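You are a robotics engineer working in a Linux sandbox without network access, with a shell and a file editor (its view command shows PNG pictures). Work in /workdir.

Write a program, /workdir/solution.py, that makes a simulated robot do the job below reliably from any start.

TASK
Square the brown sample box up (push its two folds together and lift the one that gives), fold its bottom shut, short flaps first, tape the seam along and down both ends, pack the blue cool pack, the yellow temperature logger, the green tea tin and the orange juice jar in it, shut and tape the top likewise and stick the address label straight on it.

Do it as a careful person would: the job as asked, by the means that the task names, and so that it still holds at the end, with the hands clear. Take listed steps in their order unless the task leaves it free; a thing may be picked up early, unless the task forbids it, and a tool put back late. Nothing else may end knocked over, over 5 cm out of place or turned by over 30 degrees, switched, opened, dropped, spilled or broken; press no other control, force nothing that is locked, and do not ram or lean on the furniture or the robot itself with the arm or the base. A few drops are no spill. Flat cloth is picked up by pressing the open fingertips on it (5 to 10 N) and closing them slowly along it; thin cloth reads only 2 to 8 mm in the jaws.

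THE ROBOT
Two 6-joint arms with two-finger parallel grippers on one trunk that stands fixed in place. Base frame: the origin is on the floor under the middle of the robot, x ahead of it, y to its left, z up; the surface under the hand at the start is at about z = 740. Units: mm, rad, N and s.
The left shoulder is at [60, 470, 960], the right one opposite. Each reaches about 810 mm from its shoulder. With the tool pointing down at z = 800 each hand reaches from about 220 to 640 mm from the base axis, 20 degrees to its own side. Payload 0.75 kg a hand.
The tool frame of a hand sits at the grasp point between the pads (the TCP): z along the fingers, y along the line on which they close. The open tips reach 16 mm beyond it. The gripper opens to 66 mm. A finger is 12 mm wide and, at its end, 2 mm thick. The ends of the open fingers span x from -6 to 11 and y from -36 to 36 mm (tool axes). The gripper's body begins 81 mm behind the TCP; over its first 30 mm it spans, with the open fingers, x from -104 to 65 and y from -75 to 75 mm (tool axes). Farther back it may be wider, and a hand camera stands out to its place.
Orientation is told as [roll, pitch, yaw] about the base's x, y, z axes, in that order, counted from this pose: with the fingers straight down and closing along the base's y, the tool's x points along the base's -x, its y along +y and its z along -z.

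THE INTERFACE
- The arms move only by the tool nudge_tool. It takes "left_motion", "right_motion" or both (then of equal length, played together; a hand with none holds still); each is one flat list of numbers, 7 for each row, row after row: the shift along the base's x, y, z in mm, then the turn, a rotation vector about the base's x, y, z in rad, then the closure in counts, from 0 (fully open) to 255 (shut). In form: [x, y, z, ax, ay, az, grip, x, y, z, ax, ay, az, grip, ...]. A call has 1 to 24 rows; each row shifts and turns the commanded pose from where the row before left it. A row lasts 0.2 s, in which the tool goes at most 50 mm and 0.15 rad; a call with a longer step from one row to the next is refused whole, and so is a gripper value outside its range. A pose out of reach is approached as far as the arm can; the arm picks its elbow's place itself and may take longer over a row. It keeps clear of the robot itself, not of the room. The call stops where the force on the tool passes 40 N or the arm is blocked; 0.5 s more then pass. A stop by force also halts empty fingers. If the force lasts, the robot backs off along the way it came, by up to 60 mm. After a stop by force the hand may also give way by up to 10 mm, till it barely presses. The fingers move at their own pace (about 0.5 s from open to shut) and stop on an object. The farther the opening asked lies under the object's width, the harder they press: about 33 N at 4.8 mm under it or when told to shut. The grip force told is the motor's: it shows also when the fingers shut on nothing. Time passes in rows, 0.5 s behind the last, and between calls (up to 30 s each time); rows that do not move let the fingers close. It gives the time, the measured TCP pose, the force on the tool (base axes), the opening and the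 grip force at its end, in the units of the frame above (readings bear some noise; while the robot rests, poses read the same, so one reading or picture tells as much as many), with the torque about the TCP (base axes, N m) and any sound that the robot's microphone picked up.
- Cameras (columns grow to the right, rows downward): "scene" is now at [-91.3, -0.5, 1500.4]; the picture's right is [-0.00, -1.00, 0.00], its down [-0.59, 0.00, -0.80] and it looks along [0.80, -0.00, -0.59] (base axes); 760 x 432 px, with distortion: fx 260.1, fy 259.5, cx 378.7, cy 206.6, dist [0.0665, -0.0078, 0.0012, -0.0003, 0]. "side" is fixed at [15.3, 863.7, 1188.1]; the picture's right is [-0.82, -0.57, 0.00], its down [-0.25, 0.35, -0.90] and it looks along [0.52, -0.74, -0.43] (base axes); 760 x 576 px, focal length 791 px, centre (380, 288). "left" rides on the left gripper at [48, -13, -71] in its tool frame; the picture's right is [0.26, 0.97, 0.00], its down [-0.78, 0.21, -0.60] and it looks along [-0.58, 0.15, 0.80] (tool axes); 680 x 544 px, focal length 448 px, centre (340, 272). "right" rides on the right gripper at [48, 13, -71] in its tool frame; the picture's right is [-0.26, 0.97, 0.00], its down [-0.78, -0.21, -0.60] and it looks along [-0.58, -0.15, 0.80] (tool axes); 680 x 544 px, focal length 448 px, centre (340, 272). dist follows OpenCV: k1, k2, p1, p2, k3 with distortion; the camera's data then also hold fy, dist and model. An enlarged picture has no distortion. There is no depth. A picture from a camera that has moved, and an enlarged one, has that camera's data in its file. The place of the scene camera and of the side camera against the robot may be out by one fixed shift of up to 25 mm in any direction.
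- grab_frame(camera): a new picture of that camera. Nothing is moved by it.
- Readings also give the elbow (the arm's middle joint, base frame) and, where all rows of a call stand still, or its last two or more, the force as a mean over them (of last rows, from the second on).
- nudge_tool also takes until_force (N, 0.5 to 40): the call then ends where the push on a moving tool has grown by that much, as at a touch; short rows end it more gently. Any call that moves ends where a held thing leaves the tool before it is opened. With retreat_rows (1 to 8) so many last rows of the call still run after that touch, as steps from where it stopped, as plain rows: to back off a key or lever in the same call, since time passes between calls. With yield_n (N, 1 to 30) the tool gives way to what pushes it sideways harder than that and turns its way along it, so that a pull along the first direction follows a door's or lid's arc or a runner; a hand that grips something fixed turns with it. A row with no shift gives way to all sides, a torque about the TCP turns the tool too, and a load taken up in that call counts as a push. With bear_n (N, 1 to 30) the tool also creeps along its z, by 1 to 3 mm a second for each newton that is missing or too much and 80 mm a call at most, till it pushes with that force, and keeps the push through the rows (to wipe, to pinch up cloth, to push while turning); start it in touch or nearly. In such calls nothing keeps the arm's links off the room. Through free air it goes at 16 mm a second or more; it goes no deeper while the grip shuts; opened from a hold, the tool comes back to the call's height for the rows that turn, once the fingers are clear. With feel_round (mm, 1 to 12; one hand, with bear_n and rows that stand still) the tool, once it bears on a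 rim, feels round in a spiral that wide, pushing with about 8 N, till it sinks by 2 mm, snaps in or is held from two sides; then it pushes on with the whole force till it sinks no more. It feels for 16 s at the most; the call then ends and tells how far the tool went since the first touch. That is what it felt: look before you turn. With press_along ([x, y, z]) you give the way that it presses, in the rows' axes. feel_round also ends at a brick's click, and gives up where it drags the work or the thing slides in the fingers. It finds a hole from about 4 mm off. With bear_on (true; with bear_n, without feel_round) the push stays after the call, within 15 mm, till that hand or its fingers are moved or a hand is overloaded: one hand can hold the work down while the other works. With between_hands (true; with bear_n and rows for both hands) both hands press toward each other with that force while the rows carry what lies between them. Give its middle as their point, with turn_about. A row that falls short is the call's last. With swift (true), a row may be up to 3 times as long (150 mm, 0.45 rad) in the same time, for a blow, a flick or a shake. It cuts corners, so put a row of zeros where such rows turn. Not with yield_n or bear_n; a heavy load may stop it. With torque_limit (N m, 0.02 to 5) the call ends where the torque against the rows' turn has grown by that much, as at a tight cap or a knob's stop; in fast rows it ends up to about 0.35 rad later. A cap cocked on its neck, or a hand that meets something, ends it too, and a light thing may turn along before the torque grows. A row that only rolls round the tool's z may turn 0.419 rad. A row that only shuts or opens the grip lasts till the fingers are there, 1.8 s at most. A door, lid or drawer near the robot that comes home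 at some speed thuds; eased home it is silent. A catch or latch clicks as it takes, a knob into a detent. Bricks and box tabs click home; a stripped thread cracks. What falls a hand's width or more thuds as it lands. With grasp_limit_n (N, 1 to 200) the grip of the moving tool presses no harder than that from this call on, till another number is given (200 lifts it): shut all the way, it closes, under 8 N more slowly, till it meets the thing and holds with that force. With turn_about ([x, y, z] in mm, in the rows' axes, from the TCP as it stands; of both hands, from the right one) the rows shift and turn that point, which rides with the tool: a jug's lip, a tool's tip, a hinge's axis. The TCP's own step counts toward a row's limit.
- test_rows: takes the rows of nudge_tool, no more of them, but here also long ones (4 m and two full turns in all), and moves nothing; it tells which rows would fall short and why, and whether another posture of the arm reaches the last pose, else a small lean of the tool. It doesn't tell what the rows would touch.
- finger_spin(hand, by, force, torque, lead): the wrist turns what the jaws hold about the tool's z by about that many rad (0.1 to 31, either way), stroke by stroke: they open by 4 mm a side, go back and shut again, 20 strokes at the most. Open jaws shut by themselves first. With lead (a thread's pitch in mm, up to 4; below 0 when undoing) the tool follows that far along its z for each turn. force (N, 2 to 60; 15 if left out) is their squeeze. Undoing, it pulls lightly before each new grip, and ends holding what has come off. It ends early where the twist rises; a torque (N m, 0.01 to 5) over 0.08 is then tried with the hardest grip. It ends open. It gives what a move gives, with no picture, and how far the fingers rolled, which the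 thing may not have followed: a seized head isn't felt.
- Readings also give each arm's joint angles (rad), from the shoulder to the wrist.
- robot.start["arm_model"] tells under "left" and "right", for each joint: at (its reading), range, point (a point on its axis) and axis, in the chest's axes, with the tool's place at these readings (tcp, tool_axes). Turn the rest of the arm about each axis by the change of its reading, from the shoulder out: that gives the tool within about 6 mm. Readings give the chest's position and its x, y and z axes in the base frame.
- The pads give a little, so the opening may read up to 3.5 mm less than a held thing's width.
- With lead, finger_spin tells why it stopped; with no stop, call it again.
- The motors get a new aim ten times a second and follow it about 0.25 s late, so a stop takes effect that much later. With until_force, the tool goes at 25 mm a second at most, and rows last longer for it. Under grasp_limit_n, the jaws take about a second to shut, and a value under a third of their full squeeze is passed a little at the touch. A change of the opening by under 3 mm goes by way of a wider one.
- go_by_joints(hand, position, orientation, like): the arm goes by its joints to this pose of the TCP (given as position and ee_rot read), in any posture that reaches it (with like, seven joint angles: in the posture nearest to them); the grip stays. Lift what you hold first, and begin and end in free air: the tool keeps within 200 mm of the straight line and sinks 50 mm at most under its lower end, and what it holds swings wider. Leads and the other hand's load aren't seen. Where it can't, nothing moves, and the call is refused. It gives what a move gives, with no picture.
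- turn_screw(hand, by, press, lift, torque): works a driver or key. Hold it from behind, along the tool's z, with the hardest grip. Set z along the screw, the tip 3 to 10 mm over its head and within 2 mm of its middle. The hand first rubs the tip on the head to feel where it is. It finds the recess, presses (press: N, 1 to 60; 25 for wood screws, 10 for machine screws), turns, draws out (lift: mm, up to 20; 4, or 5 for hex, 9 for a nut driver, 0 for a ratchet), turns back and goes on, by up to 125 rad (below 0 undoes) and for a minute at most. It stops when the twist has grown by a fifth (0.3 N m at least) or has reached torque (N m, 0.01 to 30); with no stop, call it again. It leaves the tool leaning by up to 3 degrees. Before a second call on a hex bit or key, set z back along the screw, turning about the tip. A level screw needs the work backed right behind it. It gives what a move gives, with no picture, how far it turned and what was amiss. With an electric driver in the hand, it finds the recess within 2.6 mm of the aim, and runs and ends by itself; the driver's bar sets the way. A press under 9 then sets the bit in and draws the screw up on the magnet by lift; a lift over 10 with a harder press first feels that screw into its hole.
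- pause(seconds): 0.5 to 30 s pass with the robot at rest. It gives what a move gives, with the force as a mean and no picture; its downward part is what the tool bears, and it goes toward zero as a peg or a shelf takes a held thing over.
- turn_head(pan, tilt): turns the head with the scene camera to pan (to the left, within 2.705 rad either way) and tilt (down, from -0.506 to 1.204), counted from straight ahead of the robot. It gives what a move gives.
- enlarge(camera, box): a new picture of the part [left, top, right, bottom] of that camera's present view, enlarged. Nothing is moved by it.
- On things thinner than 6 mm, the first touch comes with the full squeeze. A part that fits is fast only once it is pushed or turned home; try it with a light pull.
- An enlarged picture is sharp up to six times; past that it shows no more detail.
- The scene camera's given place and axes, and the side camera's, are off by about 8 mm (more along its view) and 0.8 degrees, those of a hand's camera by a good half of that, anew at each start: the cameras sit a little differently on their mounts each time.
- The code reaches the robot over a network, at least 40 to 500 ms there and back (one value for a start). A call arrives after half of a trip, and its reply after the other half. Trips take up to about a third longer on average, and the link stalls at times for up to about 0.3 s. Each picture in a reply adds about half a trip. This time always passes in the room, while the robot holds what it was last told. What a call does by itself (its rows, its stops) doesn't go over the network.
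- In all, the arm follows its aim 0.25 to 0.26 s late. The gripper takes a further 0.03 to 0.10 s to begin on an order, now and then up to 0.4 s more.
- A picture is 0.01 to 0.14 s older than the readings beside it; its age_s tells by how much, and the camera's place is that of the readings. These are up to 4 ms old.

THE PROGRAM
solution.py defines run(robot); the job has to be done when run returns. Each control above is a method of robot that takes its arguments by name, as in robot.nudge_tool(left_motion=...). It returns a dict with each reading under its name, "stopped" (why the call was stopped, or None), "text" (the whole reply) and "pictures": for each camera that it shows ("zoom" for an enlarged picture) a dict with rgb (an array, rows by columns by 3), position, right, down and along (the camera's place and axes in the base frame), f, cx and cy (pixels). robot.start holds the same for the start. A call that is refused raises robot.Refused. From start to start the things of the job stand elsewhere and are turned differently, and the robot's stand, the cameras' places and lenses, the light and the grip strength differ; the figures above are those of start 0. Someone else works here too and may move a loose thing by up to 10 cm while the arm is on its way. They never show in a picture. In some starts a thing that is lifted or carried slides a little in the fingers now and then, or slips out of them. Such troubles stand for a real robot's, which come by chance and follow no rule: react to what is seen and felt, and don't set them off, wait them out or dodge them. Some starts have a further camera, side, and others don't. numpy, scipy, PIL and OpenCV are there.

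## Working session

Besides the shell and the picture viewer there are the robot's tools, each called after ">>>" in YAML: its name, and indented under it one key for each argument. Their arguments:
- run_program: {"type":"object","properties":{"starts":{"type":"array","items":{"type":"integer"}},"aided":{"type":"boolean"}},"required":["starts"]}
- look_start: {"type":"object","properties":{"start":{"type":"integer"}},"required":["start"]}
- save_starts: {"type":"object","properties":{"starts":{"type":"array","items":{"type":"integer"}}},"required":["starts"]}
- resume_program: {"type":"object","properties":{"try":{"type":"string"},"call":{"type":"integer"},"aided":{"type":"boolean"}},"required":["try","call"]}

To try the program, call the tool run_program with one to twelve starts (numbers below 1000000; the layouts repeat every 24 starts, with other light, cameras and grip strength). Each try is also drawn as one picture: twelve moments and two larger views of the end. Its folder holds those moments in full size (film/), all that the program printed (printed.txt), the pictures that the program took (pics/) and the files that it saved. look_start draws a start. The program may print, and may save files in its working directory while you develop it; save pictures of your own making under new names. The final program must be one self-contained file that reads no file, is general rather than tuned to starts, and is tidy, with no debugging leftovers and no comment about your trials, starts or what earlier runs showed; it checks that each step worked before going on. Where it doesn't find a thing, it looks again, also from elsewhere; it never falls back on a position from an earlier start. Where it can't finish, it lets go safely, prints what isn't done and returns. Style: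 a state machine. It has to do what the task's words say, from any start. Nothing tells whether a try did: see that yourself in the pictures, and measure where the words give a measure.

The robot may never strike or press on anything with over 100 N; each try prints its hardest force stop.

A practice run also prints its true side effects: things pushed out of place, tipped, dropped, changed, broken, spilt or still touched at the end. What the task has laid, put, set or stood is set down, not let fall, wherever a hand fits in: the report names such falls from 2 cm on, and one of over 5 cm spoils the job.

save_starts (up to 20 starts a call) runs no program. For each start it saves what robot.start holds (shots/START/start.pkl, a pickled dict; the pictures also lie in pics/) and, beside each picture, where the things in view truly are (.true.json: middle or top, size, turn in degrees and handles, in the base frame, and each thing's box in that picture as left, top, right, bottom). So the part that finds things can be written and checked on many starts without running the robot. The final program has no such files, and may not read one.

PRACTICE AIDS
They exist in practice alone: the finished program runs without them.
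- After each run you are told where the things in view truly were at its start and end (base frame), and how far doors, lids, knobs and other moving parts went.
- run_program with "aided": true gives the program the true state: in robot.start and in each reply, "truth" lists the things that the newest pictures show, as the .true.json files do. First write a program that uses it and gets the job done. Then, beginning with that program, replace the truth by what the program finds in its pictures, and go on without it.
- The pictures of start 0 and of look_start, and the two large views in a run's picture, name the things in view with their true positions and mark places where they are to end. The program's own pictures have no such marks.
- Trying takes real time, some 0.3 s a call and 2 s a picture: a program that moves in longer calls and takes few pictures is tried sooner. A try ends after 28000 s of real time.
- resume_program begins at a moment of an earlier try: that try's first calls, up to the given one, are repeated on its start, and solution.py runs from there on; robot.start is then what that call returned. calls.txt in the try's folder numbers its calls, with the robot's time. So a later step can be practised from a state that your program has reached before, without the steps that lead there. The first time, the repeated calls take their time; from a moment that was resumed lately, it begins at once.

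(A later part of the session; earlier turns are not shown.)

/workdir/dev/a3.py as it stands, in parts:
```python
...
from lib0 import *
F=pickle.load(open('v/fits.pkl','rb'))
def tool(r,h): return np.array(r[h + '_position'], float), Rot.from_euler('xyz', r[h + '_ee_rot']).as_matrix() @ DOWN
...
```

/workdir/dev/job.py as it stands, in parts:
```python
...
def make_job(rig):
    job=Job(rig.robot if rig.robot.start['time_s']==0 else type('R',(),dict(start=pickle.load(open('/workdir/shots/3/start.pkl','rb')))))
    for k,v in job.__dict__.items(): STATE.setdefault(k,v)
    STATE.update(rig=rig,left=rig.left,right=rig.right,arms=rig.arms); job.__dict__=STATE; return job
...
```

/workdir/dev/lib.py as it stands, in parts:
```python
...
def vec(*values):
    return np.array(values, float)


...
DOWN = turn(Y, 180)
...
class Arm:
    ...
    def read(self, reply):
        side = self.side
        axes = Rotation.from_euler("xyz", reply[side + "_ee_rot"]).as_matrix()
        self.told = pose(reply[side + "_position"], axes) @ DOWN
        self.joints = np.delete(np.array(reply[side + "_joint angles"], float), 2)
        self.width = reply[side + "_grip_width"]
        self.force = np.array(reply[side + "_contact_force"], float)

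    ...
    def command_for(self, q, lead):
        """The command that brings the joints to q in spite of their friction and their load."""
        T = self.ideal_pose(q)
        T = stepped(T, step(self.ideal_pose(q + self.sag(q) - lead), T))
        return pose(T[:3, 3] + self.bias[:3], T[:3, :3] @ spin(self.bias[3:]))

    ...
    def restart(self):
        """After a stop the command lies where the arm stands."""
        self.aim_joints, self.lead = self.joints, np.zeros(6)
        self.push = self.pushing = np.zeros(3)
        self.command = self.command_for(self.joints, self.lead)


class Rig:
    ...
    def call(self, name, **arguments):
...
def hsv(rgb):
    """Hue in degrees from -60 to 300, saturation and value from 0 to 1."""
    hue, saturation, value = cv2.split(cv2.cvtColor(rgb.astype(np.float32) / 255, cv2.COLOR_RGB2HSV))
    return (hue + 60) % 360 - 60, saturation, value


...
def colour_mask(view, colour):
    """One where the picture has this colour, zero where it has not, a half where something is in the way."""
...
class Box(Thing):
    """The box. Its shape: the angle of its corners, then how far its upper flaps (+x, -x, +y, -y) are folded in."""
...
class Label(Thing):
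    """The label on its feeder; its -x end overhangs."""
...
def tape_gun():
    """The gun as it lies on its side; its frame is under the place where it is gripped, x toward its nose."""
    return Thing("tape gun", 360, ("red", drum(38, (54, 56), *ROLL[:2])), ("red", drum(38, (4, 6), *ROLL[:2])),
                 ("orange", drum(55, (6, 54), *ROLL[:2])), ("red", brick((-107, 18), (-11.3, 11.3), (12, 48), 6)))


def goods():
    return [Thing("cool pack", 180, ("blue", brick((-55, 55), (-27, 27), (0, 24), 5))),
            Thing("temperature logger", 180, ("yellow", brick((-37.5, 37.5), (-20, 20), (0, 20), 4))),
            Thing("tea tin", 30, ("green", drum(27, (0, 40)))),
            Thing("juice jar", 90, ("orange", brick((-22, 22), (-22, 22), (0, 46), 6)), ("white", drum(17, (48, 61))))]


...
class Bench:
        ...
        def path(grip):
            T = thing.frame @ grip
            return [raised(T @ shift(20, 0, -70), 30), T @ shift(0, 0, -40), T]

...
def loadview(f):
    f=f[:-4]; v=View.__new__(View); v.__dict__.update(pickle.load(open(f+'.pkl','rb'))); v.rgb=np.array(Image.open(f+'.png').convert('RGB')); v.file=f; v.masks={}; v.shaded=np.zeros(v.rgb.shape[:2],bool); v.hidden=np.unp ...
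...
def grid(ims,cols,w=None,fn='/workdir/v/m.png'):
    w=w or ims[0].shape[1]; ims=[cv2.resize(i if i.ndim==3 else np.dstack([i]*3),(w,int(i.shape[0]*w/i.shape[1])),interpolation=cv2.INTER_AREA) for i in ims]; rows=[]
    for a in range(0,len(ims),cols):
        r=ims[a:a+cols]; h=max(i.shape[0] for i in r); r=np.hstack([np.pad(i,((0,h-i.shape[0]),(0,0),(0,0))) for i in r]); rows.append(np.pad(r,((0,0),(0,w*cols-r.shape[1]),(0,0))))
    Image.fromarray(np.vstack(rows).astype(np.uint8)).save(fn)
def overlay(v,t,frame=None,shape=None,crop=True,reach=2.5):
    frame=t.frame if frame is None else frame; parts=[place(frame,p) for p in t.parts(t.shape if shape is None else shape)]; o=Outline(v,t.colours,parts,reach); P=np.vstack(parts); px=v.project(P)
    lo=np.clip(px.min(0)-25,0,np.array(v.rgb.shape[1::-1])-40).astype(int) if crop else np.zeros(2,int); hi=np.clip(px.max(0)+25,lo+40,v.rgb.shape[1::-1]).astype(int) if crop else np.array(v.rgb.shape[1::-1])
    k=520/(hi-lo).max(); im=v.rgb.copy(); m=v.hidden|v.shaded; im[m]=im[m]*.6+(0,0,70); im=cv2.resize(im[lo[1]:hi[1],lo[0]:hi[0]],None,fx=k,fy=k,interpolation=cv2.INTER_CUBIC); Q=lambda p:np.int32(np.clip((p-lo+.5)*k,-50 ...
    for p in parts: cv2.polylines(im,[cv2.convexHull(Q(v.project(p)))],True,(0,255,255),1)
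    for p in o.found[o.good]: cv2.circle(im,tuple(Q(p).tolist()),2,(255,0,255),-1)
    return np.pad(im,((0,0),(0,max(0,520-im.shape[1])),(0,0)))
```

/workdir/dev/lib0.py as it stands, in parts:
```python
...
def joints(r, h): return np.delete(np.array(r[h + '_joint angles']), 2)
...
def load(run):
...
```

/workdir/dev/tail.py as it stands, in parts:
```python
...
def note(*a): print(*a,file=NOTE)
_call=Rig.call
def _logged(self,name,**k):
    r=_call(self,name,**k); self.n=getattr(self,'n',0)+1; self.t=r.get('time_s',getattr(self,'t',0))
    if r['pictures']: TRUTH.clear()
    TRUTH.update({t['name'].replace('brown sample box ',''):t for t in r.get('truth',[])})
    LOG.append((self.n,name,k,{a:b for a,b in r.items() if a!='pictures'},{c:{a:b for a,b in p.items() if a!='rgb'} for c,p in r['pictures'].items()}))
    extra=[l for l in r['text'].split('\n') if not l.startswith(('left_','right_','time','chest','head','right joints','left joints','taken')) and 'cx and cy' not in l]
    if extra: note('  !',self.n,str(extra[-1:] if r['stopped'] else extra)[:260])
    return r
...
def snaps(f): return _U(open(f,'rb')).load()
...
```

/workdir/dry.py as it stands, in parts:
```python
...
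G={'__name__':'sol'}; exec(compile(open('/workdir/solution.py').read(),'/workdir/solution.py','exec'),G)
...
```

View /workdir/v/m.png

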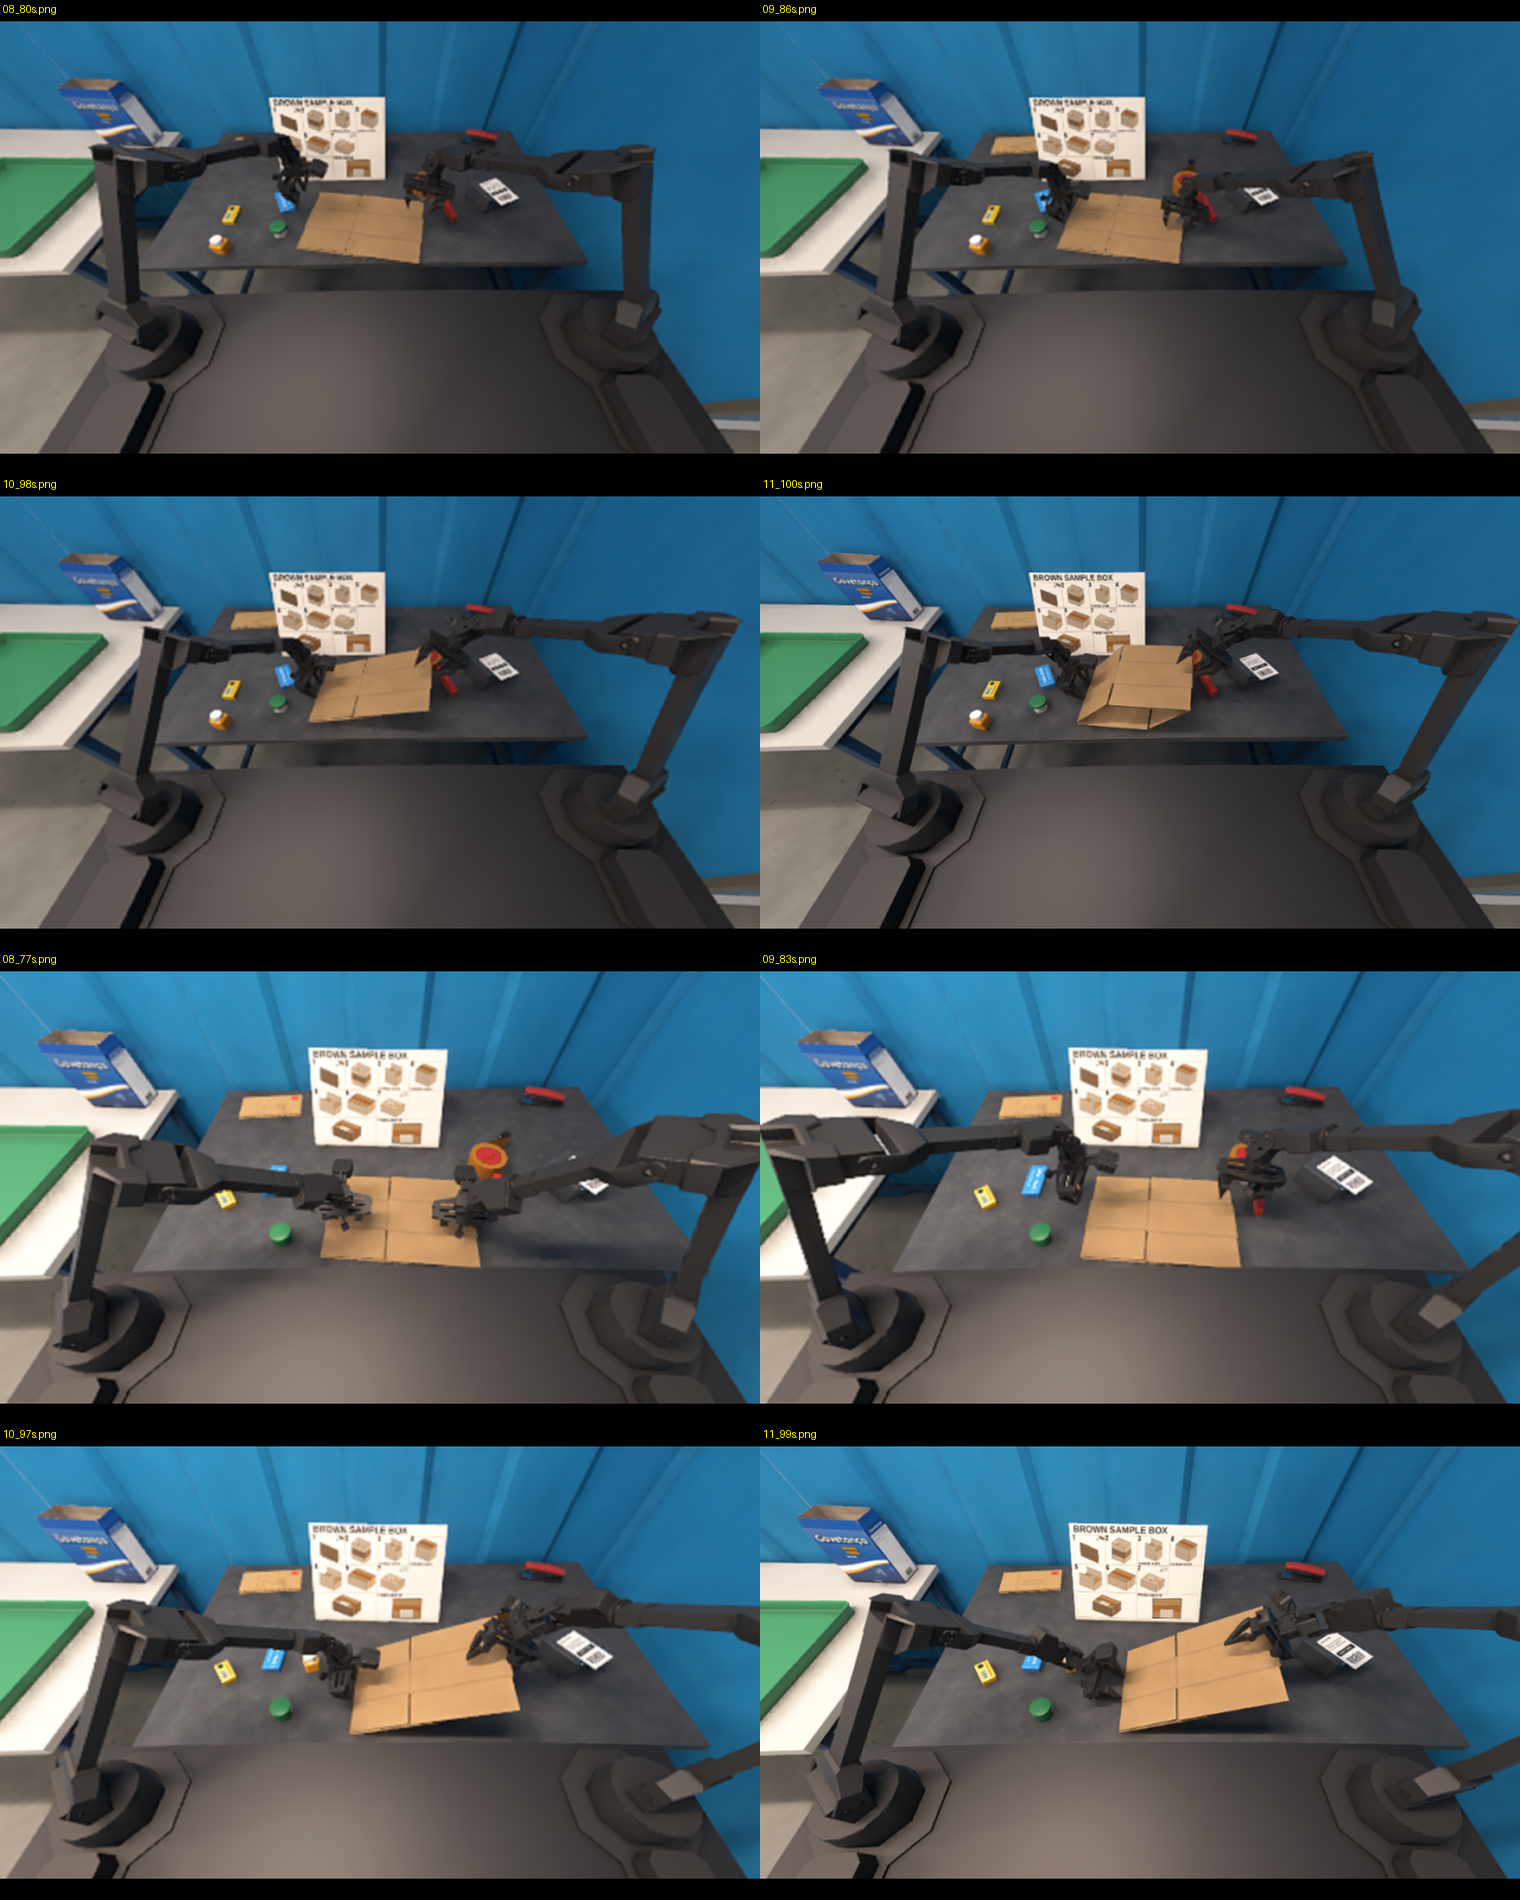

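```bash
cd /workdir
python3 - <<'E'
import pickle,numpy as np
np.set_printoptions(precision=2,suppress=True,linewidth=200)
for s in (3,14):
    L=pickle.load(open(f'/workdir/runs/034_start{s}/log.pkl','rb'))
    for n,name,k,r,p in L:
        if name=='go_by_joints': print(s,n,name,k['hand'],np.array(k['like']),np.array(L[n-2][3].get(k['hand']+'_joint angles',0)),np.array(r[k['hand']+'_joint angles']))
    for n,name,k,r,p in L[-5:]: print(n,name,r.get('right_position'),r.get('right_ee_rot'),r.get('right_joint angles'),r.get('right_grip_width'))
E
tail -3 runs/034_start3/calls.txt | cut -c1-400; tail -2 runs/034_start14/calls.txt | cut -c1-400
```

```text
3 95 go_by_joints right [ 0.75 -0.2   0.    2.24  0.19 -0.2  -1.37] [ 0.75 -0.08  0.    1.87  0.17  0.27 -0.3 ] [ 0.75 -0.18  0.    2.23  0.2  -0.2  -1.37]
3 117 go_by_joints right [ 0.4  -0.14  0.    1.74 -1.45  0.23 -0.49] [ 0.58 -0.06  0.    1.67 -1.99 -0.26 -0.6 ] [ 0.4  -0.12  0.    1.73 -1.45  0.23 -0.5 ]
132 nudge_tool [385.1, -253.0, 771.2] [0.014, 0.009, -3.0] [0.597, 0.489, 0.0, 1.936, -0.026, 0.716, -2.667] 50.0
133 nudge_tool [384.8, -253.2, 770.8] [0.014, 0.007, -3.002] [0.597, 0.489, 0.0, 1.936, -0.024, 0.716, -2.667] 21.7
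134 nudge_tool [387.3, -255.7, 924.5] [0.019, 0.019, -3.009] [0.592, 0.187, 0.0, 1.794, -0.028, 1.152, -2.67] 21.7
135 pause [387.7, -255.6, 925.1] [0.019, 0.019, -3.009] [0.593, 0.187, 0.0, 1.792, -0.028, 1.154, -2.67] 21.7
136 nudge_tool [589.8, -212.9, 1043.3] [-1.054, -0.213, 1.801] [0.496, 0.248, 0.0, 1.651, -0.618, 0.222, -0.651] 21.7
14 99 go_by_joints left [ 0.46  0.14  0.    1.36 -1.25 -0.25  0.49] [ 0.52  0.11  0.    1.33 -0.76  0.23  0.99] [ 0.46  0.13  0.    1.34 -1.26 -0.24  0.51]
14 103 go_by_joints right [ 0.92 -0.16  0.    2.17  0.81 -0.22 -1.71] [ 0.9  -0.04  0.    1.8   0.57  0.25 -0.45] [ 0.92 -0.14  0.    2.16  0.82 -0.22 -1.72]
14 119 go_by_joints right [ 0.76  0.09  0.    1.6  -0.43  0.23  1.73] [ 0.66  0.27  0.    1.42 -1.04 -0.25  1.22] [ 0.76  0.12  0.    1.58 -0.4   0.23  1.69]
14 129 go_by_joints left [ 1.02  0.1   0.    1.58 -1.14  0.29 -1.93] [ 0.87  0.13  0.    1.52 -1.72 -0.32 -1.62] [ 1.02  0.13  0.    1.57 -1.14  0.28 -1.93]
146 nudge_tool [437.3, -178.4, 769.4] [0.039, -0.014, -3.014] [0.668, 0.716, 0.0, 1.492, -0.031, 0.965, -2.583] 49.8
147 nudge_tool [437.5, -178.3, 768.8] [0.037, -0.01, -3.012] [0.668, 0.716, 0.0, 1.496, -0.033, 0.958, -2.583] 21.7
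148 nudge_tool [439.7, -177.8, 921.9] [0.042, -0.003, -3.023] [0.67, 0.49, 0.0, 1.335, -0.035, 1.342, -2.581] 21.7
149 pause [440.2, -177.6, 922.7] [0.042, -0.002, -3.023] [0.67, 0.489, 0.0, 1.333, -0.035, 1.342, -2.581] 21.6
150 nudge_tool [600.0, -173.3, 1148.9] [-1.211, -0.534, 1.764] [0.557, 0.239, 0.0, 1.422, -0.654, 0.276, -0.319] 21.6
134 259.4 s nudge_tool
135 260.7 s pause
136 264.5 s nudge_tool
149 277.6 s pause
150 282.1 s nudge_tool
```

```bash
cd /workdir && cat dry.py; sed -n '/class FakeRobot/,$p' dev/off.py
```

```text
#!/usr/bin/env python3
"""dry.py START [checkpoint-tag]: runs solution.py (dev build) on a purely kinematic stand-in, to catch slips and reach problems."""
import sys,os,pickle,glob,json,runpy,numpy as np
from scipy.spatial.transform import Rotation
D='/tmp/dry/'+sys.argv[1]; os.makedirs(D,exist_ok=True); os.chdir(D)
G={'__name__':'sol'}; exec(compile(open('/workdir/solution.py').read(),'/workdir/solution.py','exec'),G)
st=int(sys.argv[1]); tag=sys.argv[2] if len(sys.argv)>2 else None
class Fake:
    class Refused(Exception): pass
    floor={}
    def __init__(s):
        s.start=pickle.load(open(f'/workdir/shots/{st%24}/start.pkl','rb')); s.r=dict(s.start); s.A={h:G['Arm'](h,s.start) for h in('left','right')}; s.c={h:a.command for h,a in s.A.items()}
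        s.truth=[t for f in glob.glob(f'/workdir/shots/{st%24}/pics/*.true.json') for t in json.load(open(f))['things']]; s.start['truth']=s.truth
    def rep(s,p={}): return dict(s.r,pictures=p,text='time',stopped=None,truth=s.truth)
    def nudge_tool(s,**k):
        for h,a in s.A.items():
            if h+'_motion' not in k: continue
            if 'rig' in globals(): b=getattr(rig,h); a.pushing,a.load,a.push_point=b.pushing,b.load,b.push_point
            rows=np.reshape(k[h+'_motion'],(-1,7)); assert len(rows)<=24; n=len(rows); q0=a.ideal_joints(s.c[h],a.joints)
            for w in rows:
                assert np.linalg.norm(w[:3])<=50 and np.linalg.norm(w[3:6])<=.15
                s.c[h]=G['stepped'](s.c[h],w[:6]); q=a.ideal_joints(s.c[h],q0)
                if abs(q-q0).max()>.45: print('JUMP',G['STATE'].get('state'),h,q0,q)
                q0=q; q=q+a.sag(q); a.joints=np.clip(a.joints,q-G['DEAD_BAND'],q+G['DEAD_BAND'])
            T=a.ideal_pose(a.joints); s.r[h+'_position']=list(T[:3,3]); s.r[h+'_ee_rot']=list(Rotation.from_matrix((T@G['DOWN'])[:3,:3]).as_euler('xyz')); s.r[h+'_joint angles']=list(np.insert(a.joints,2,0)); s.r[h+'_grip_width']=max(66*(1-w[6]/255),s.floor.get(h,0))
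        s.r['time_s']+=n*.2+.8; return s.rep()
    def go_by_joints(s,hand,position,orientation,like):
        s.c[hand]=G['pose'](position,Rotation.from_euler('xyz',orientation).as_matrix())@G['DOWN']; s.A[hand].joints=np.delete(like,2); return s.nudge_tool(**{hand+'_motion':[0]*6+[255*(1-s.r[hand+'_grip_width']/66)]})
    def grab_frame(s,camera): return s.rep({camera:s.start['pictures'][camera]})
    def enlarge(s,camera,box): return s.rep({'zoom':s.start['pictures'][camera]})
    def __getattr__(s,n): return lambda **k:s.rep()
r=Fake(); G['keep']=lambda*a:0; G['mark']=lambda rig,tag,/,**k:print('mark',tag,rig.n,round(rig.t)); G['tr']=lambda*a:0
if os.environ.get('Q','1')=='1': G['show']=lambda*a:0
rig=G['restore'](r); S=G['STATE']
T=G['TRUTH']; flat=G['on_table'](*T['left wall']['centre'][:2],T['inside']['yaw']+90)@G['shift'](0,-120,0)
G['calibrate']=lambda *a:flat; G['spot_flat_box']=lambda *a:flat
if tag:
    if ':' in tag: d=[d for d in G['snaps'](glob.glob('/workdir/runs/%s_*/snaps.pkl'%tag.split(':')[0])[0]) if d['n']<=int(tag.split(':')[1])][-1]; print('snapshot at call',d['n'])
    else: d=[d for f in sorted(glob.glob('/workdir/cache/*_*_*.pkl'),key=os.path.getmtime) for d in [pickle.load(open(f,'rb'))] if d['tag']==tag][-1]; d['state']['tag']=tag
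    G['apply_snap'](rig,d); tag=S.get('tag')
    for a,x in zip(rig.arms,d['arms']): a.__dict__.update(x); a.bias[:]=0; a.restart(); r.c[a.side]=a.command; r.A[a.side].joints=a.joints
    r.nudge_tool(left_motion=[0]*7,right_motion=[0]*7)
G['DRY']=True
_room=G['room']; BAD=[]
def room(t):
    r=_room(t); t=np.atleast_2d(t)
    if r<0: BAD.append((round(r,2),t[0],t[len(t)//2],t[-1]))
    return r
G['room']=room
import traceback
def hook(t,e,tb): print('DRY FAIL',repr(e),[(f.name,f.lineno) for f in traceback.extract_tb(tb)[1:]],BAD[-1:] if 'reach' in str(e) else '')
sys.excepthook=hook
G['main'](rig,S,tag); print('dry ok',rig.n,'calls',round(rig.t),'s')
class FakeRobot:
    def __init__(s,i=3): s.start=pickle.load(open(f'/workdir/shots/{i}/start.pkl','rb'))
def grid(ims,cols,w=None,fn='/workdir/v/m.png'):
    w=w or ims[0].shape[1]; ims=[cv2.resize(i if i.ndim==3 else np.dstack([i]*3),(w,int(i.shape[0]*w/i.shape[1])),interpolation=cv2.INTER_AREA) for i in ims]; rows=[]
    for a in range(0,len(ims),cols):
        r=ims[a:a+cols]; h=max(i.shape[0] for i in r); r=np.hstack([np.pad(i,((0,h-i.shape[0]),(0,0),(0,0))) for i in r]); rows.append(np.pad(r,((0,0),(0,w*cols-r.shape[1]),(0,0))))
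    Image.fromarray(np.vstack(rows).astype(np.uint8)).save(fn)
def overlay(v,t,frame=None,shape=None,crop=True,reach=2.5):
    frame=t.frame if frame is None else frame; parts=[place(frame,p) for p in t.parts(t.shape if shape is None else shape)]; o=Outline(v,t.colours,parts,reach); P=np.vstack(parts); px=v.project(P)
    lo=np.clip(px.min(0)-25,0,np.array(v.rgb.shape[1::-1])-40).astype(int) if crop else np.zeros(2,int); hi=np.clip(px.max(0)+25,lo+40,v.rgb.shape[1::-1]).astype(int) if crop else np.array(v.rgb.shape[1::-1])
    k=520/(hi-lo).max(); im=v.rgb.copy(); m=v.hidden|v.shaded; im[m]=im[m]*.6+(0,0,70); im=cv2.resize(im[lo[1]:hi[1],lo[0]:hi[0]],None,fx=k,fy=k,interpolation=cv2.INTER_CUBIC); Q=lambda p:np.int32(np.clip((p-lo+.5)*k,-5000,5000))
    for p in parts: cv2.polylines(im,[cv2.convexHull(Q(v.project(p)))],True,(0,255,255),1)
    for p in o.found[o.good]: cv2.circle(im,tuple(Q(p).tolist()),2,(255,0,255),-1)
    return np.pad(im,((0,0),(0,max(0,520-im.shape[1])),(0,0)))
```

```bash
cd /workdir && python3 - <<'E'
import re
s=open('dry.py').read()
s=s.replace("glob.glob('/workdir/runs/%s_*/snaps.pkl'%tag.split(':')[0])[0]","glob.glob('/workdir/runs/%s_start%d/snaps.pkl'%(tag.split(':')[0],st))[0]")
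s=s.replace("        s.c[hand]=G['pose']","        if os.environ.get('J'): print('JOINTS',G['STATE'].get('state'),hand,np.round(s.A[hand].joints,2).tolist(),np.round(np.delete(like,2),2).tolist(),np.round(position),np.round(orientation,3).tolist())\n        s.c[hand]=G['pose']")
open('dry.py','w').write(s)
s=open('dev/tail.py').read()
s=s.replace("    r=_call(self,name,**k); self.n","    try: r=_call(self,name,**k)\n    except Trouble as e: note('  !',self.n,'refused',name,str(k)[:420] if name!='nudge_tool' else '',e); raise\n    self.n")
open('dev/tail.py','w').write(s)
E
J=1 ./dry.py 3 034:135 | head -5; J=1 ./dry.py 14 034:149 | head -3; grep -h go_by_joints runs/02*/calls.txt | wc -l; python3 - <<'E'
import pickle,numpy as np,glob
np.set_printoptions(precision=2,suppress=True,linewidth=200)
for f in sorted(glob.glob('/workdir/runs/0[123]*/log.pkl')):
    try: L=pickle.load(open(f,'rb'))
    except Exception: continue
    for i,x in enumerate(L):
        if len(x)==5 and x[1]=='go_by_joints':
            n,name,k,r,p=x; print(f[14:24],n,k['hand'],np.array(L[i-1][3].get(k['hand']+'_joint angles',0)),np.array(k['like']),np.array(k['orientation']),'%.1f'%(r['time_s']-L[i-1][3].get('time_s',0)))
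E
```

```text
snapshot at call 135
JOINTS tape right [0.5, 0.26, 1.65, -0.64, 0.22, -0.62] [0.46, 0.28, 1.59, -0.94, -0.21, 0.32] [ 600. -166. 1145.] [-1.379, -0.965, 2.042]
ended in tape bottom call 138
DRY FAIL Trouble('the tape gun slipped out of my fingers') [('main', 1746), ('tape', 1500), ('_h', 1718), ('see_held', 1270), ('check', 1329)] 
snapshot at call 149
JOINTS tape right [0.56, 0.25, 1.42, -0.68, 0.27, -0.29] [0.52, 0.17, 1.51, -0.99, -0.25, 0.79] [ 555. -140. 1251.] [-1.963, -1.344, 2.685]
ended in tape bottom call 152
7
023_start3 140 right [ 0.75 -0.2   0.    2.02 -2.3  -0.24  2.22] [ 0.72 -0.14  0.    2.03 -1.33  0.26  1.52] [ 0.29 -1.21  0.14] 2.1
024_start3 140 right [ 0.73 -0.16  0.    1.99 -2.33 -0.24  2.22] [ 0.67 -0.1   0.    1.9  -1.41  0.29  1.53] [ 0.22 -1.32  0.15] 2.0
025_start3 148 right [ 0.75 -0.18  0.    2.   -2.29 -0.26  1.68] [ 0.73 -0.13  0.    2.04 -1.39  0.23 -0.28] [-1.22  0.16  2.12] 2.4
031_start3 547 right [ 0.2  -0.06  0.    2.33  1.57  0.27 -0.51] [ 0.75  0.04  0.    2.06  1.81 -0.32 -0.26] [ 1.   -0.18 -1.07] 1.6
032_start3 570 right [ 1.22  0.14  0.    1.78  1.13 -0.21 -0.01] [ 1.07  0.17  0.    1.71  0.56  0.25 -0.06] [ 0.79 -0.85  0.28] 1.6
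034_start1 99 left [ 0.52  0.11  0.    1.33 -0.76  0.23  0.99] [ 0.46  0.14  0.    1.36 -1.25 -0.25  0.49] [ 1.81 -0.76 -2.44] 1.4
034_start1 103 right [ 0.9  -0.04  0.    1.8   0.57  0.25 -0.45] [ 0.92 -0.16  0.    2.17  0.81 -0.22 -1.71] [-1.26 -0.6   2.15] 1.8
034_start1 119 right [ 0.66  0.27  0.    1.42 -1.04 -0.25  1.22] [ 0.76  0.09  0.    1.6  -0.43  0.23  1.73] [ 1.26 -0.28 -0.82] 1.6
034_start1 129 left [ 0.87  0.13  0.    1.52 -1.72 -0.32 -1.62] [ 1.02  0.1   0.    1.58 -1.14  0.29 -1.93] [0.16 1.37 2.55] 1.6
034_start3 95 right [ 0.75 -0.08  0.    1.87  0.17  0.27 -0.3 ] [ 0.75 -0.2   0.    2.24  0.19 -0.2  -1.37] [-1.3  -0.36  2.18] 1.8
034_start3 117 right [ 0.58 -0.06  0.    1.67 -1.99 -0.26 -0.6 ] [ 0.4  -0.14  0.    1.74 -1.45  0.23 -0.49] [-1.53  0.37  1.75] 1.6Exception ignored on flushing sys.stdout:
BrokenPipeError: [Errno 32] Broken pipe
```

```bash
cd /workdir && cat > dev/x1.py <<'E'
def main(rig,S,tag):
    job=make_job(rig); a=rig.right; np.set_printoptions(precision=2)
    def go(q,like=True):
        q=vec(*q); T=a.command_for(q,np.zeros(6))
        k=dict(like=np.insert(q,2,0.).tolist()) if like else {}
        try:
            r=rig.call("go_by_joints",hand='right',position=T[:3,3].tolist(),orientation=Rotation.from_matrix((T@DOWN)[:3,:3]).as_euler("xyz").tolist(),**k)
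            print('ok',q,T[:3,3].round(),a.joints,r['stopped'],a.width); a.restart(); return True
        except Trouble as e: print('no',q,T[:3,3].round(),str(e)[18:]); return False
    q=a.joints.copy()
    go(q+(0,-.05,0,0,0,0))
    go(q+(0,-.3,0,0,0,0))
    for w in ((0.2,-0.3,1.8),(0.5,-0.2,1.9),(0,-.4,1.7)):
        for r3,r5 in ((-0.7,-0.6),(-1.,1.5),(0,-2.6)):
            go((*w,r3,0.3,r5)) and go((*w,r3,-0.3,r5))
E
./b dev/job.py dev/x1.py
```

```text
(no output)
```

>>> resume_program:
  try: "034_start3"
  call: 136
  aided: true

```text
start 3: the program ran to its end; ended at 279 s after 14 calls; force stops 0; side effects: parcel back bottom is still touched; parcel front bottom is still touched; parcel gun is still touched; picture: runs/035_start3/film.png
truly, at the start (base frame, mm): brown sample box middle [415.0, 170.0, 742.0], turned -90.0 degrees; blue cool pack middle [585.0, 454.0, 752.0], turned 176.0 degrees; brown sample box inside top [370.0, 170.0, 828.0], turned -90.0 degrees; yellow temperature logger middle [416.0, 466.0, 750.0], turned -163.0 degrees; green tea tin middle [301.0, 328.0, 760.0], turned 100.0 degrees; orange juice jar middle [407.0, 358.0, 770.0], turned 14.0 degrees; address label middle [410.0, -390.0, 815.0], turned -90.0 degrees; brown sample box back bottom flap middle [321.0, 0.0, 752.0], turned to 0.0 degrees (shut 90.0, open 0.0); brown sample box back wall middle [415.0, 0.0, 752.0], turned to 178.0 degrees (shut 90.0, open 0.0); brown sample box back top flap middle [509.0, 0.0, 752.0], turned to 0.0 degrees (shut 90.0, open 0.0); brown sample box front bottom flap middle [321.0, 170.0, 742.0], turned to 0.0 degrees (shut 90.0, open 0.0); brown sample box left bottom flap middle [325.0, 205.0, 749.0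], turned to 0.0 degrees (shut 90.0, open 0.0); brown sample box left wall middle [415.0, 205.0, 749.0], turned to 2.0 degrees (shut 90.0, open 0.0); red tape gun middle [424.0, -233.0, 769.0], turned 5.0 degrees; brown sample box front top flap middle [509.0, 170.0, 742.0], turned to 0.0 degrees (shut 90.0, open 0.0); brown sample box left top flap middle [505.0, 205.0, 749.0], turned to 0.0 degrees (shut 90.0, open 0.0)
truly, at the end (base frame, mm): brown sample box middle [322.0, -72.0, 876.0], turned -32.0 degrees; blue cool pack middle [585.0, 454.0, 752.0], turned 176.0 degrees; brown sample box inside top [368.0, 1.0, 921.0], turned -32.0 degrees; yellow temperature logger middle [416.0, 466.0, 750.0], turned -163.0 degrees; green tea tin middle [301.0, 328.0, 760.0], turned 100.0 degrees; orange juice jar middle [407.0, 361.0, 770.0], turned 14.0 degrees; address label middle [410.0, -390.0, 815.0], turned -90.0 degrees; brown sample box left bottom flap middle [302.0, 43.0, 923.0], turned to 90.0 degrees (shut 90.0, open 0.0); red tape gun middle [473.0, -485.0, 1439.0], turned -72.0 degrees; brown sample box front bottom flap middle [345.0, -36.0, 927.0], turned to 90.3 degrees (shut 90.0, open 0.0); brown sample box back bottom flap middle [392.0, 38.0, 927.0], turned to 90.3 degrees (shut 90.0, open 0.0); brown sample box left wall middle [265.0, 66.0, 876.0], turned to 89.8 degrees (shut 90.0, open 0.0); brown sample box back wall middle [415.0, 74.0, 876.0], turned to 90.2 degrees (shut 90.0, open 0.0); brown sample box right bottom flap middle [435.0, -41.0, 923.0], turned to 90.0 degrees (shut 90.0, open 0.0); brown sample box left top flap middle [265.0, 66.0, 786.0], turned to 0.0 degrees (shut 90.0, open 0.0); brown sample box front top flap middle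 [322.0, -71.0, 783.0], turned to 1.9 degrees (shut 90.0, open 0.0)
truly, parts that move: brown sample box back bottom flap turns from 90 (shut) to 0 (open) degrees: 0 at the start, 0 to 90.3 on the way, 90.3 at the end; brown sample box back wall turns from 90 (shut) to 0 (open) degrees: 178 at the start, 45 to 178 on the way, 90.2 at the end; brown sample box back top flap turns from 90 (shut) to 0 (open) degrees: 0 at the start, -1.8 to 0.9 on the way, -0.5 at the end; brown sample box front bottom flap turns from 90 (shut) to 0 (open) degrees: 0 at the start, 0 to 90.3 on the way, 90.3 at the end; brown sample box left bottom flap turns from 90 (shut) to 0 (open) degrees: 0 at the start, 0 to 158.7 on the way, 90 at the end; brown sample box left wall turns from 90 (shut) to 0 (open) degrees: 2 at the start, 2 to 135 on the way, 89.8 at the end; brown sample box front top flap turns from 90 (shut) to 0 (open) degrees: 0 at the start, 0 to 3.2 on the way, 1.9 at the end; brown sample box left top flap turns from 90 (shut) to 0 (open) degrees: 0 at the start, 0 to 0 on the way, 0 at the end
ok [ 0.5   0.2   1.65 -0.62  0.22 -0.65] [ 585. -216. 1106.] [ 0.49  0.22  1.64 -0.58  0.22 -0.69] None 21.7
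ok [ 0.5  -0.05  1.65 -0.62  0.22 -0.65] [ 539. -241. 1243.] [ 0.5  -0.04  1.64 -0.6   0.23 -0.67] None 21.7
ok [ 0.2 -0.3  1.8 -0.7  0.3 -0.6] [ 513. -418. 1277.] [ 0.2  -0.28  1.78 -0.7   0.3  -0.6 ] None 21.7
ok [ 0.2 -0.3  1.8 -0.7 -0.3 -0.6] [ 487. -345. 1367.] [ 0.2  -0.28  1.78 -0.71 -0.29 -0.59] None 21.7
no [ 0.2 -0.3  1.8 -1.   0.3  1.5] [ 513. -430. 1290.]  it found no way there; nothing moved
no [ 0.2 -0.3  1.8  0.   0.3 -2.6] [ 507. -381. 1264.]  it found no way there; nothing moved
ok [ 0.5 -0.2  1.9 -0.7  0.3 -0.6] [ 497. -276. 1182.] [ 0.49 -0.22  1.89 -0.7   0.29 -0.6 ] None 21.7
ok [ 0.5 -0.2  1.9 -0.7 -0.3 -0.6] [ 466. -206. 1273.] [ 0.5  -0.22  1.89 -0.71 -0.29 -0.59] None 21.7
no [ 0.5 -0.2  1.9 -1.   0.3  1.5] [ 503. -286. 1195.]  it found no way there; nothing moved
no [ 0.5 -0.2  1.9  0.   0.3 -2.6] [ 478. -243. 1169.]  it found no way there; nothing moved
ok [ 0.  -0.4  1.7 -0.7  0.3 -0.6] [ 473. -509. 1368.] [-0.   -0.38  1.7  -0.68  0.29 -0.62] None 21.7
ok [ 0.  -0.4  1.7 -0.7 -0.3 -0.6] [ 446. -433. 1453.] [-0.   -0.38  1.69 -0.7  -0.29 -0.6 ] None 21.7
no [ 0.  -0.4  1.7 -1.   0.3  1.5] [ 469. -520. 1380.]  it found no way there; nothing moved
no [ 0.  -0.4  1.7  0.   0.3 -2.6] [ 477. -471. 1355.]  it found no way there; nothing moved
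real 27 cpu 1
```

```bash
cd /workdir && cat >> dev/off.py <<'E'
def allthings(): return {t.name:t for t in [Box(),tape_gun(),Label(),*goods()]}
def loadfits(run):
    r='/workdir/runs/'+run.replace('_','_start'); out=[]
    for f in pickle.load(open(r+'/fits.pkl','rb')):
        f['run']=r; out.append(f)
    return out
def openfit(f):
    t=allthings()[f['name']]; t.shape,t.play=f['shape'].copy(),f['play'].copy()
    if f['stage']: t.stage=f['stage']
    vs=[loadview(f"{f['run']}/views/{tag}.pkl") for tag in f['views']]
    for v,s in zip(vs,f['shaded']): v.shaded=np.unpackbits(s)[:v.hidden.size].reshape(v.hidden.shape)>0
    return t,vs
E
sed -n '/def loadview/,/^class/p' dev/off.py | head; cat > fv <<'E'
#!/usr/bin/env python3
# fv run_start:call ... : overlays of saved fits -> v/m.png
import sys; sys.path.insert(0,'/workdir/dev')
from lib import *
ims=[]
for a in sys.argv[1:]:
    run,ns=a.split(':')
    for n in ns.split(','):
        f=[f for f in loadfits(run) if f['n']==int(n)][-1]; t,vs=openfit(f)
        for v in vs: im=overlay(v,t,*f['r'][1:]); cv2.putText(im,f'{run}:{n}',(4,16),0,.55,(255,255,0),1); ims.append(im)
grid(ims,3,480)
E
chmod +x fv; ./b dev/job.py; ./fv 034_3:67,108,125 034_14:88,131,139
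```

```text
def loadview(f):
    f=f[:-4]; v=View.__new__(View); v.__dict__.update(pickle.load(open(f+'.pkl','rb'))); v.rgb=np.array(Image.open(f+'.png').convert('RGB')); v.file=f; v.masks={}; v.shaded=np.zeros(v.rgb.shape[:2],bool); v.hidden=np.unpackbits(v.hid).reshape(-1)[:v.shaded.size].reshape(v.shaded.shape)>0 if hasattr(v,'hid') else v.shaded; return v
def views(run,pat='*'): return [loadview(f) for f in sorted(glob.glob(f'/workdir/runs/{run}/views/{pat}.png'))]
class FakeRobot:
```

View /workdir/v/m.png

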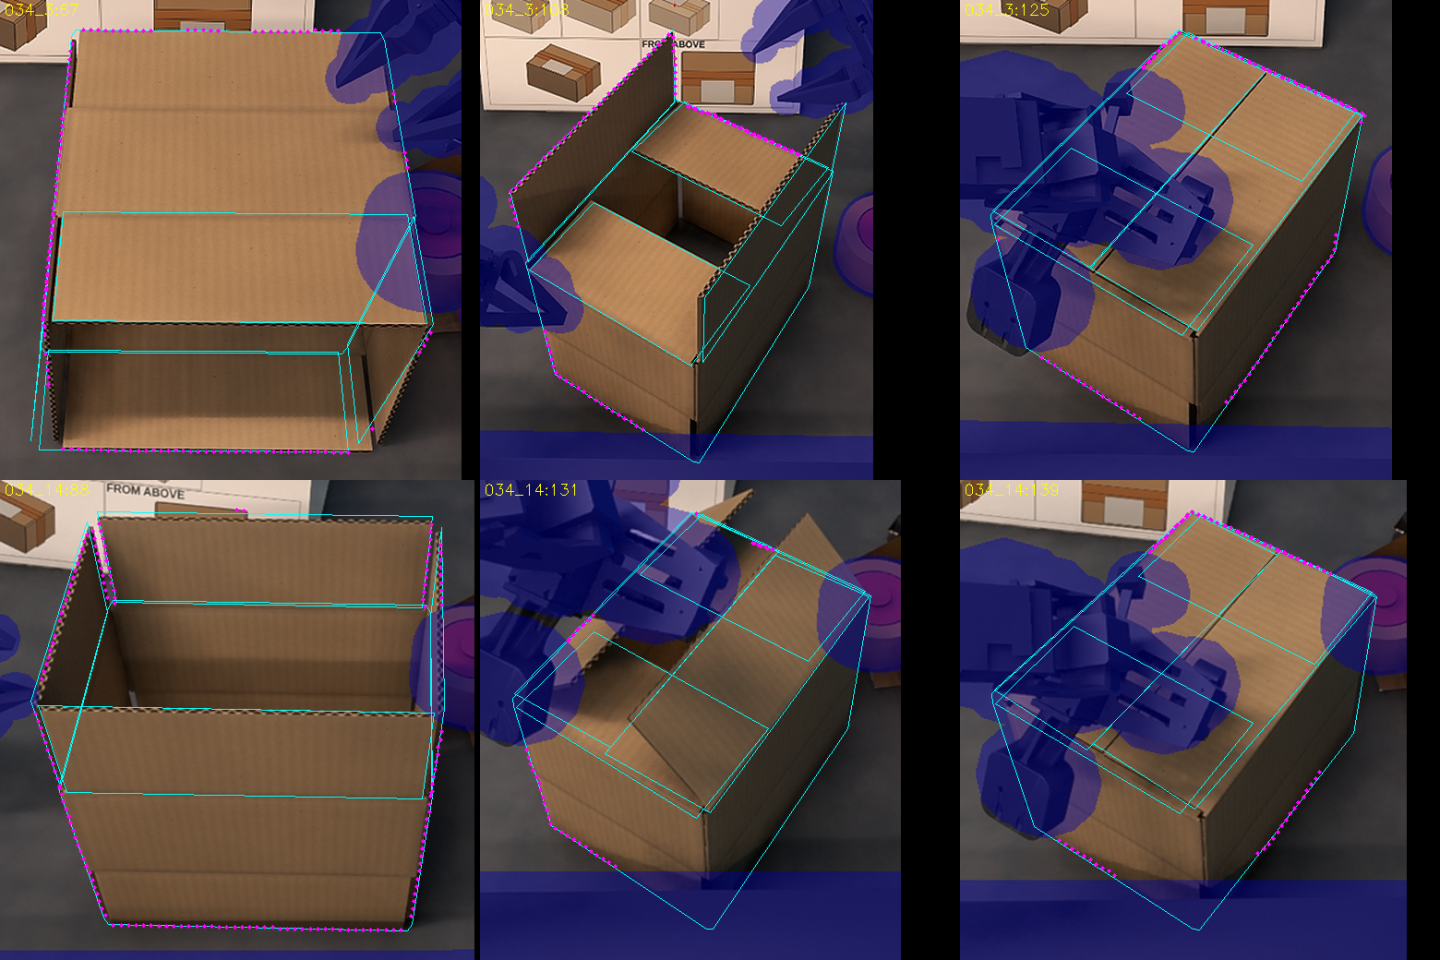

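```bash
cd /workdir && sed -i 's/stage=getattr(s,.stage.,None),r=r,/stage=getattr(s,"stage",None),r=copy.deepcopy(r),/' dev/job.py && cat > dev/a19.py <<'E'
from lib import *
ims=[]
for run,n in (('034_3',108),('034_14',88),('034_14',139)):
    f=[f for f in loadfits(run) if f['n']==n][-1]; t,(v,)=openfit(f)
    h,s,val=hsv(cv2.GaussianBlur(v.rgb,(0,0),.7))
    ims+=[v.rgb,colour_mask(v,'card')*255,np.clip(s*330,0,255)]
grid(ims,3,500)
E
cd dev && python3 a19.py
```

```text
(no output)
```

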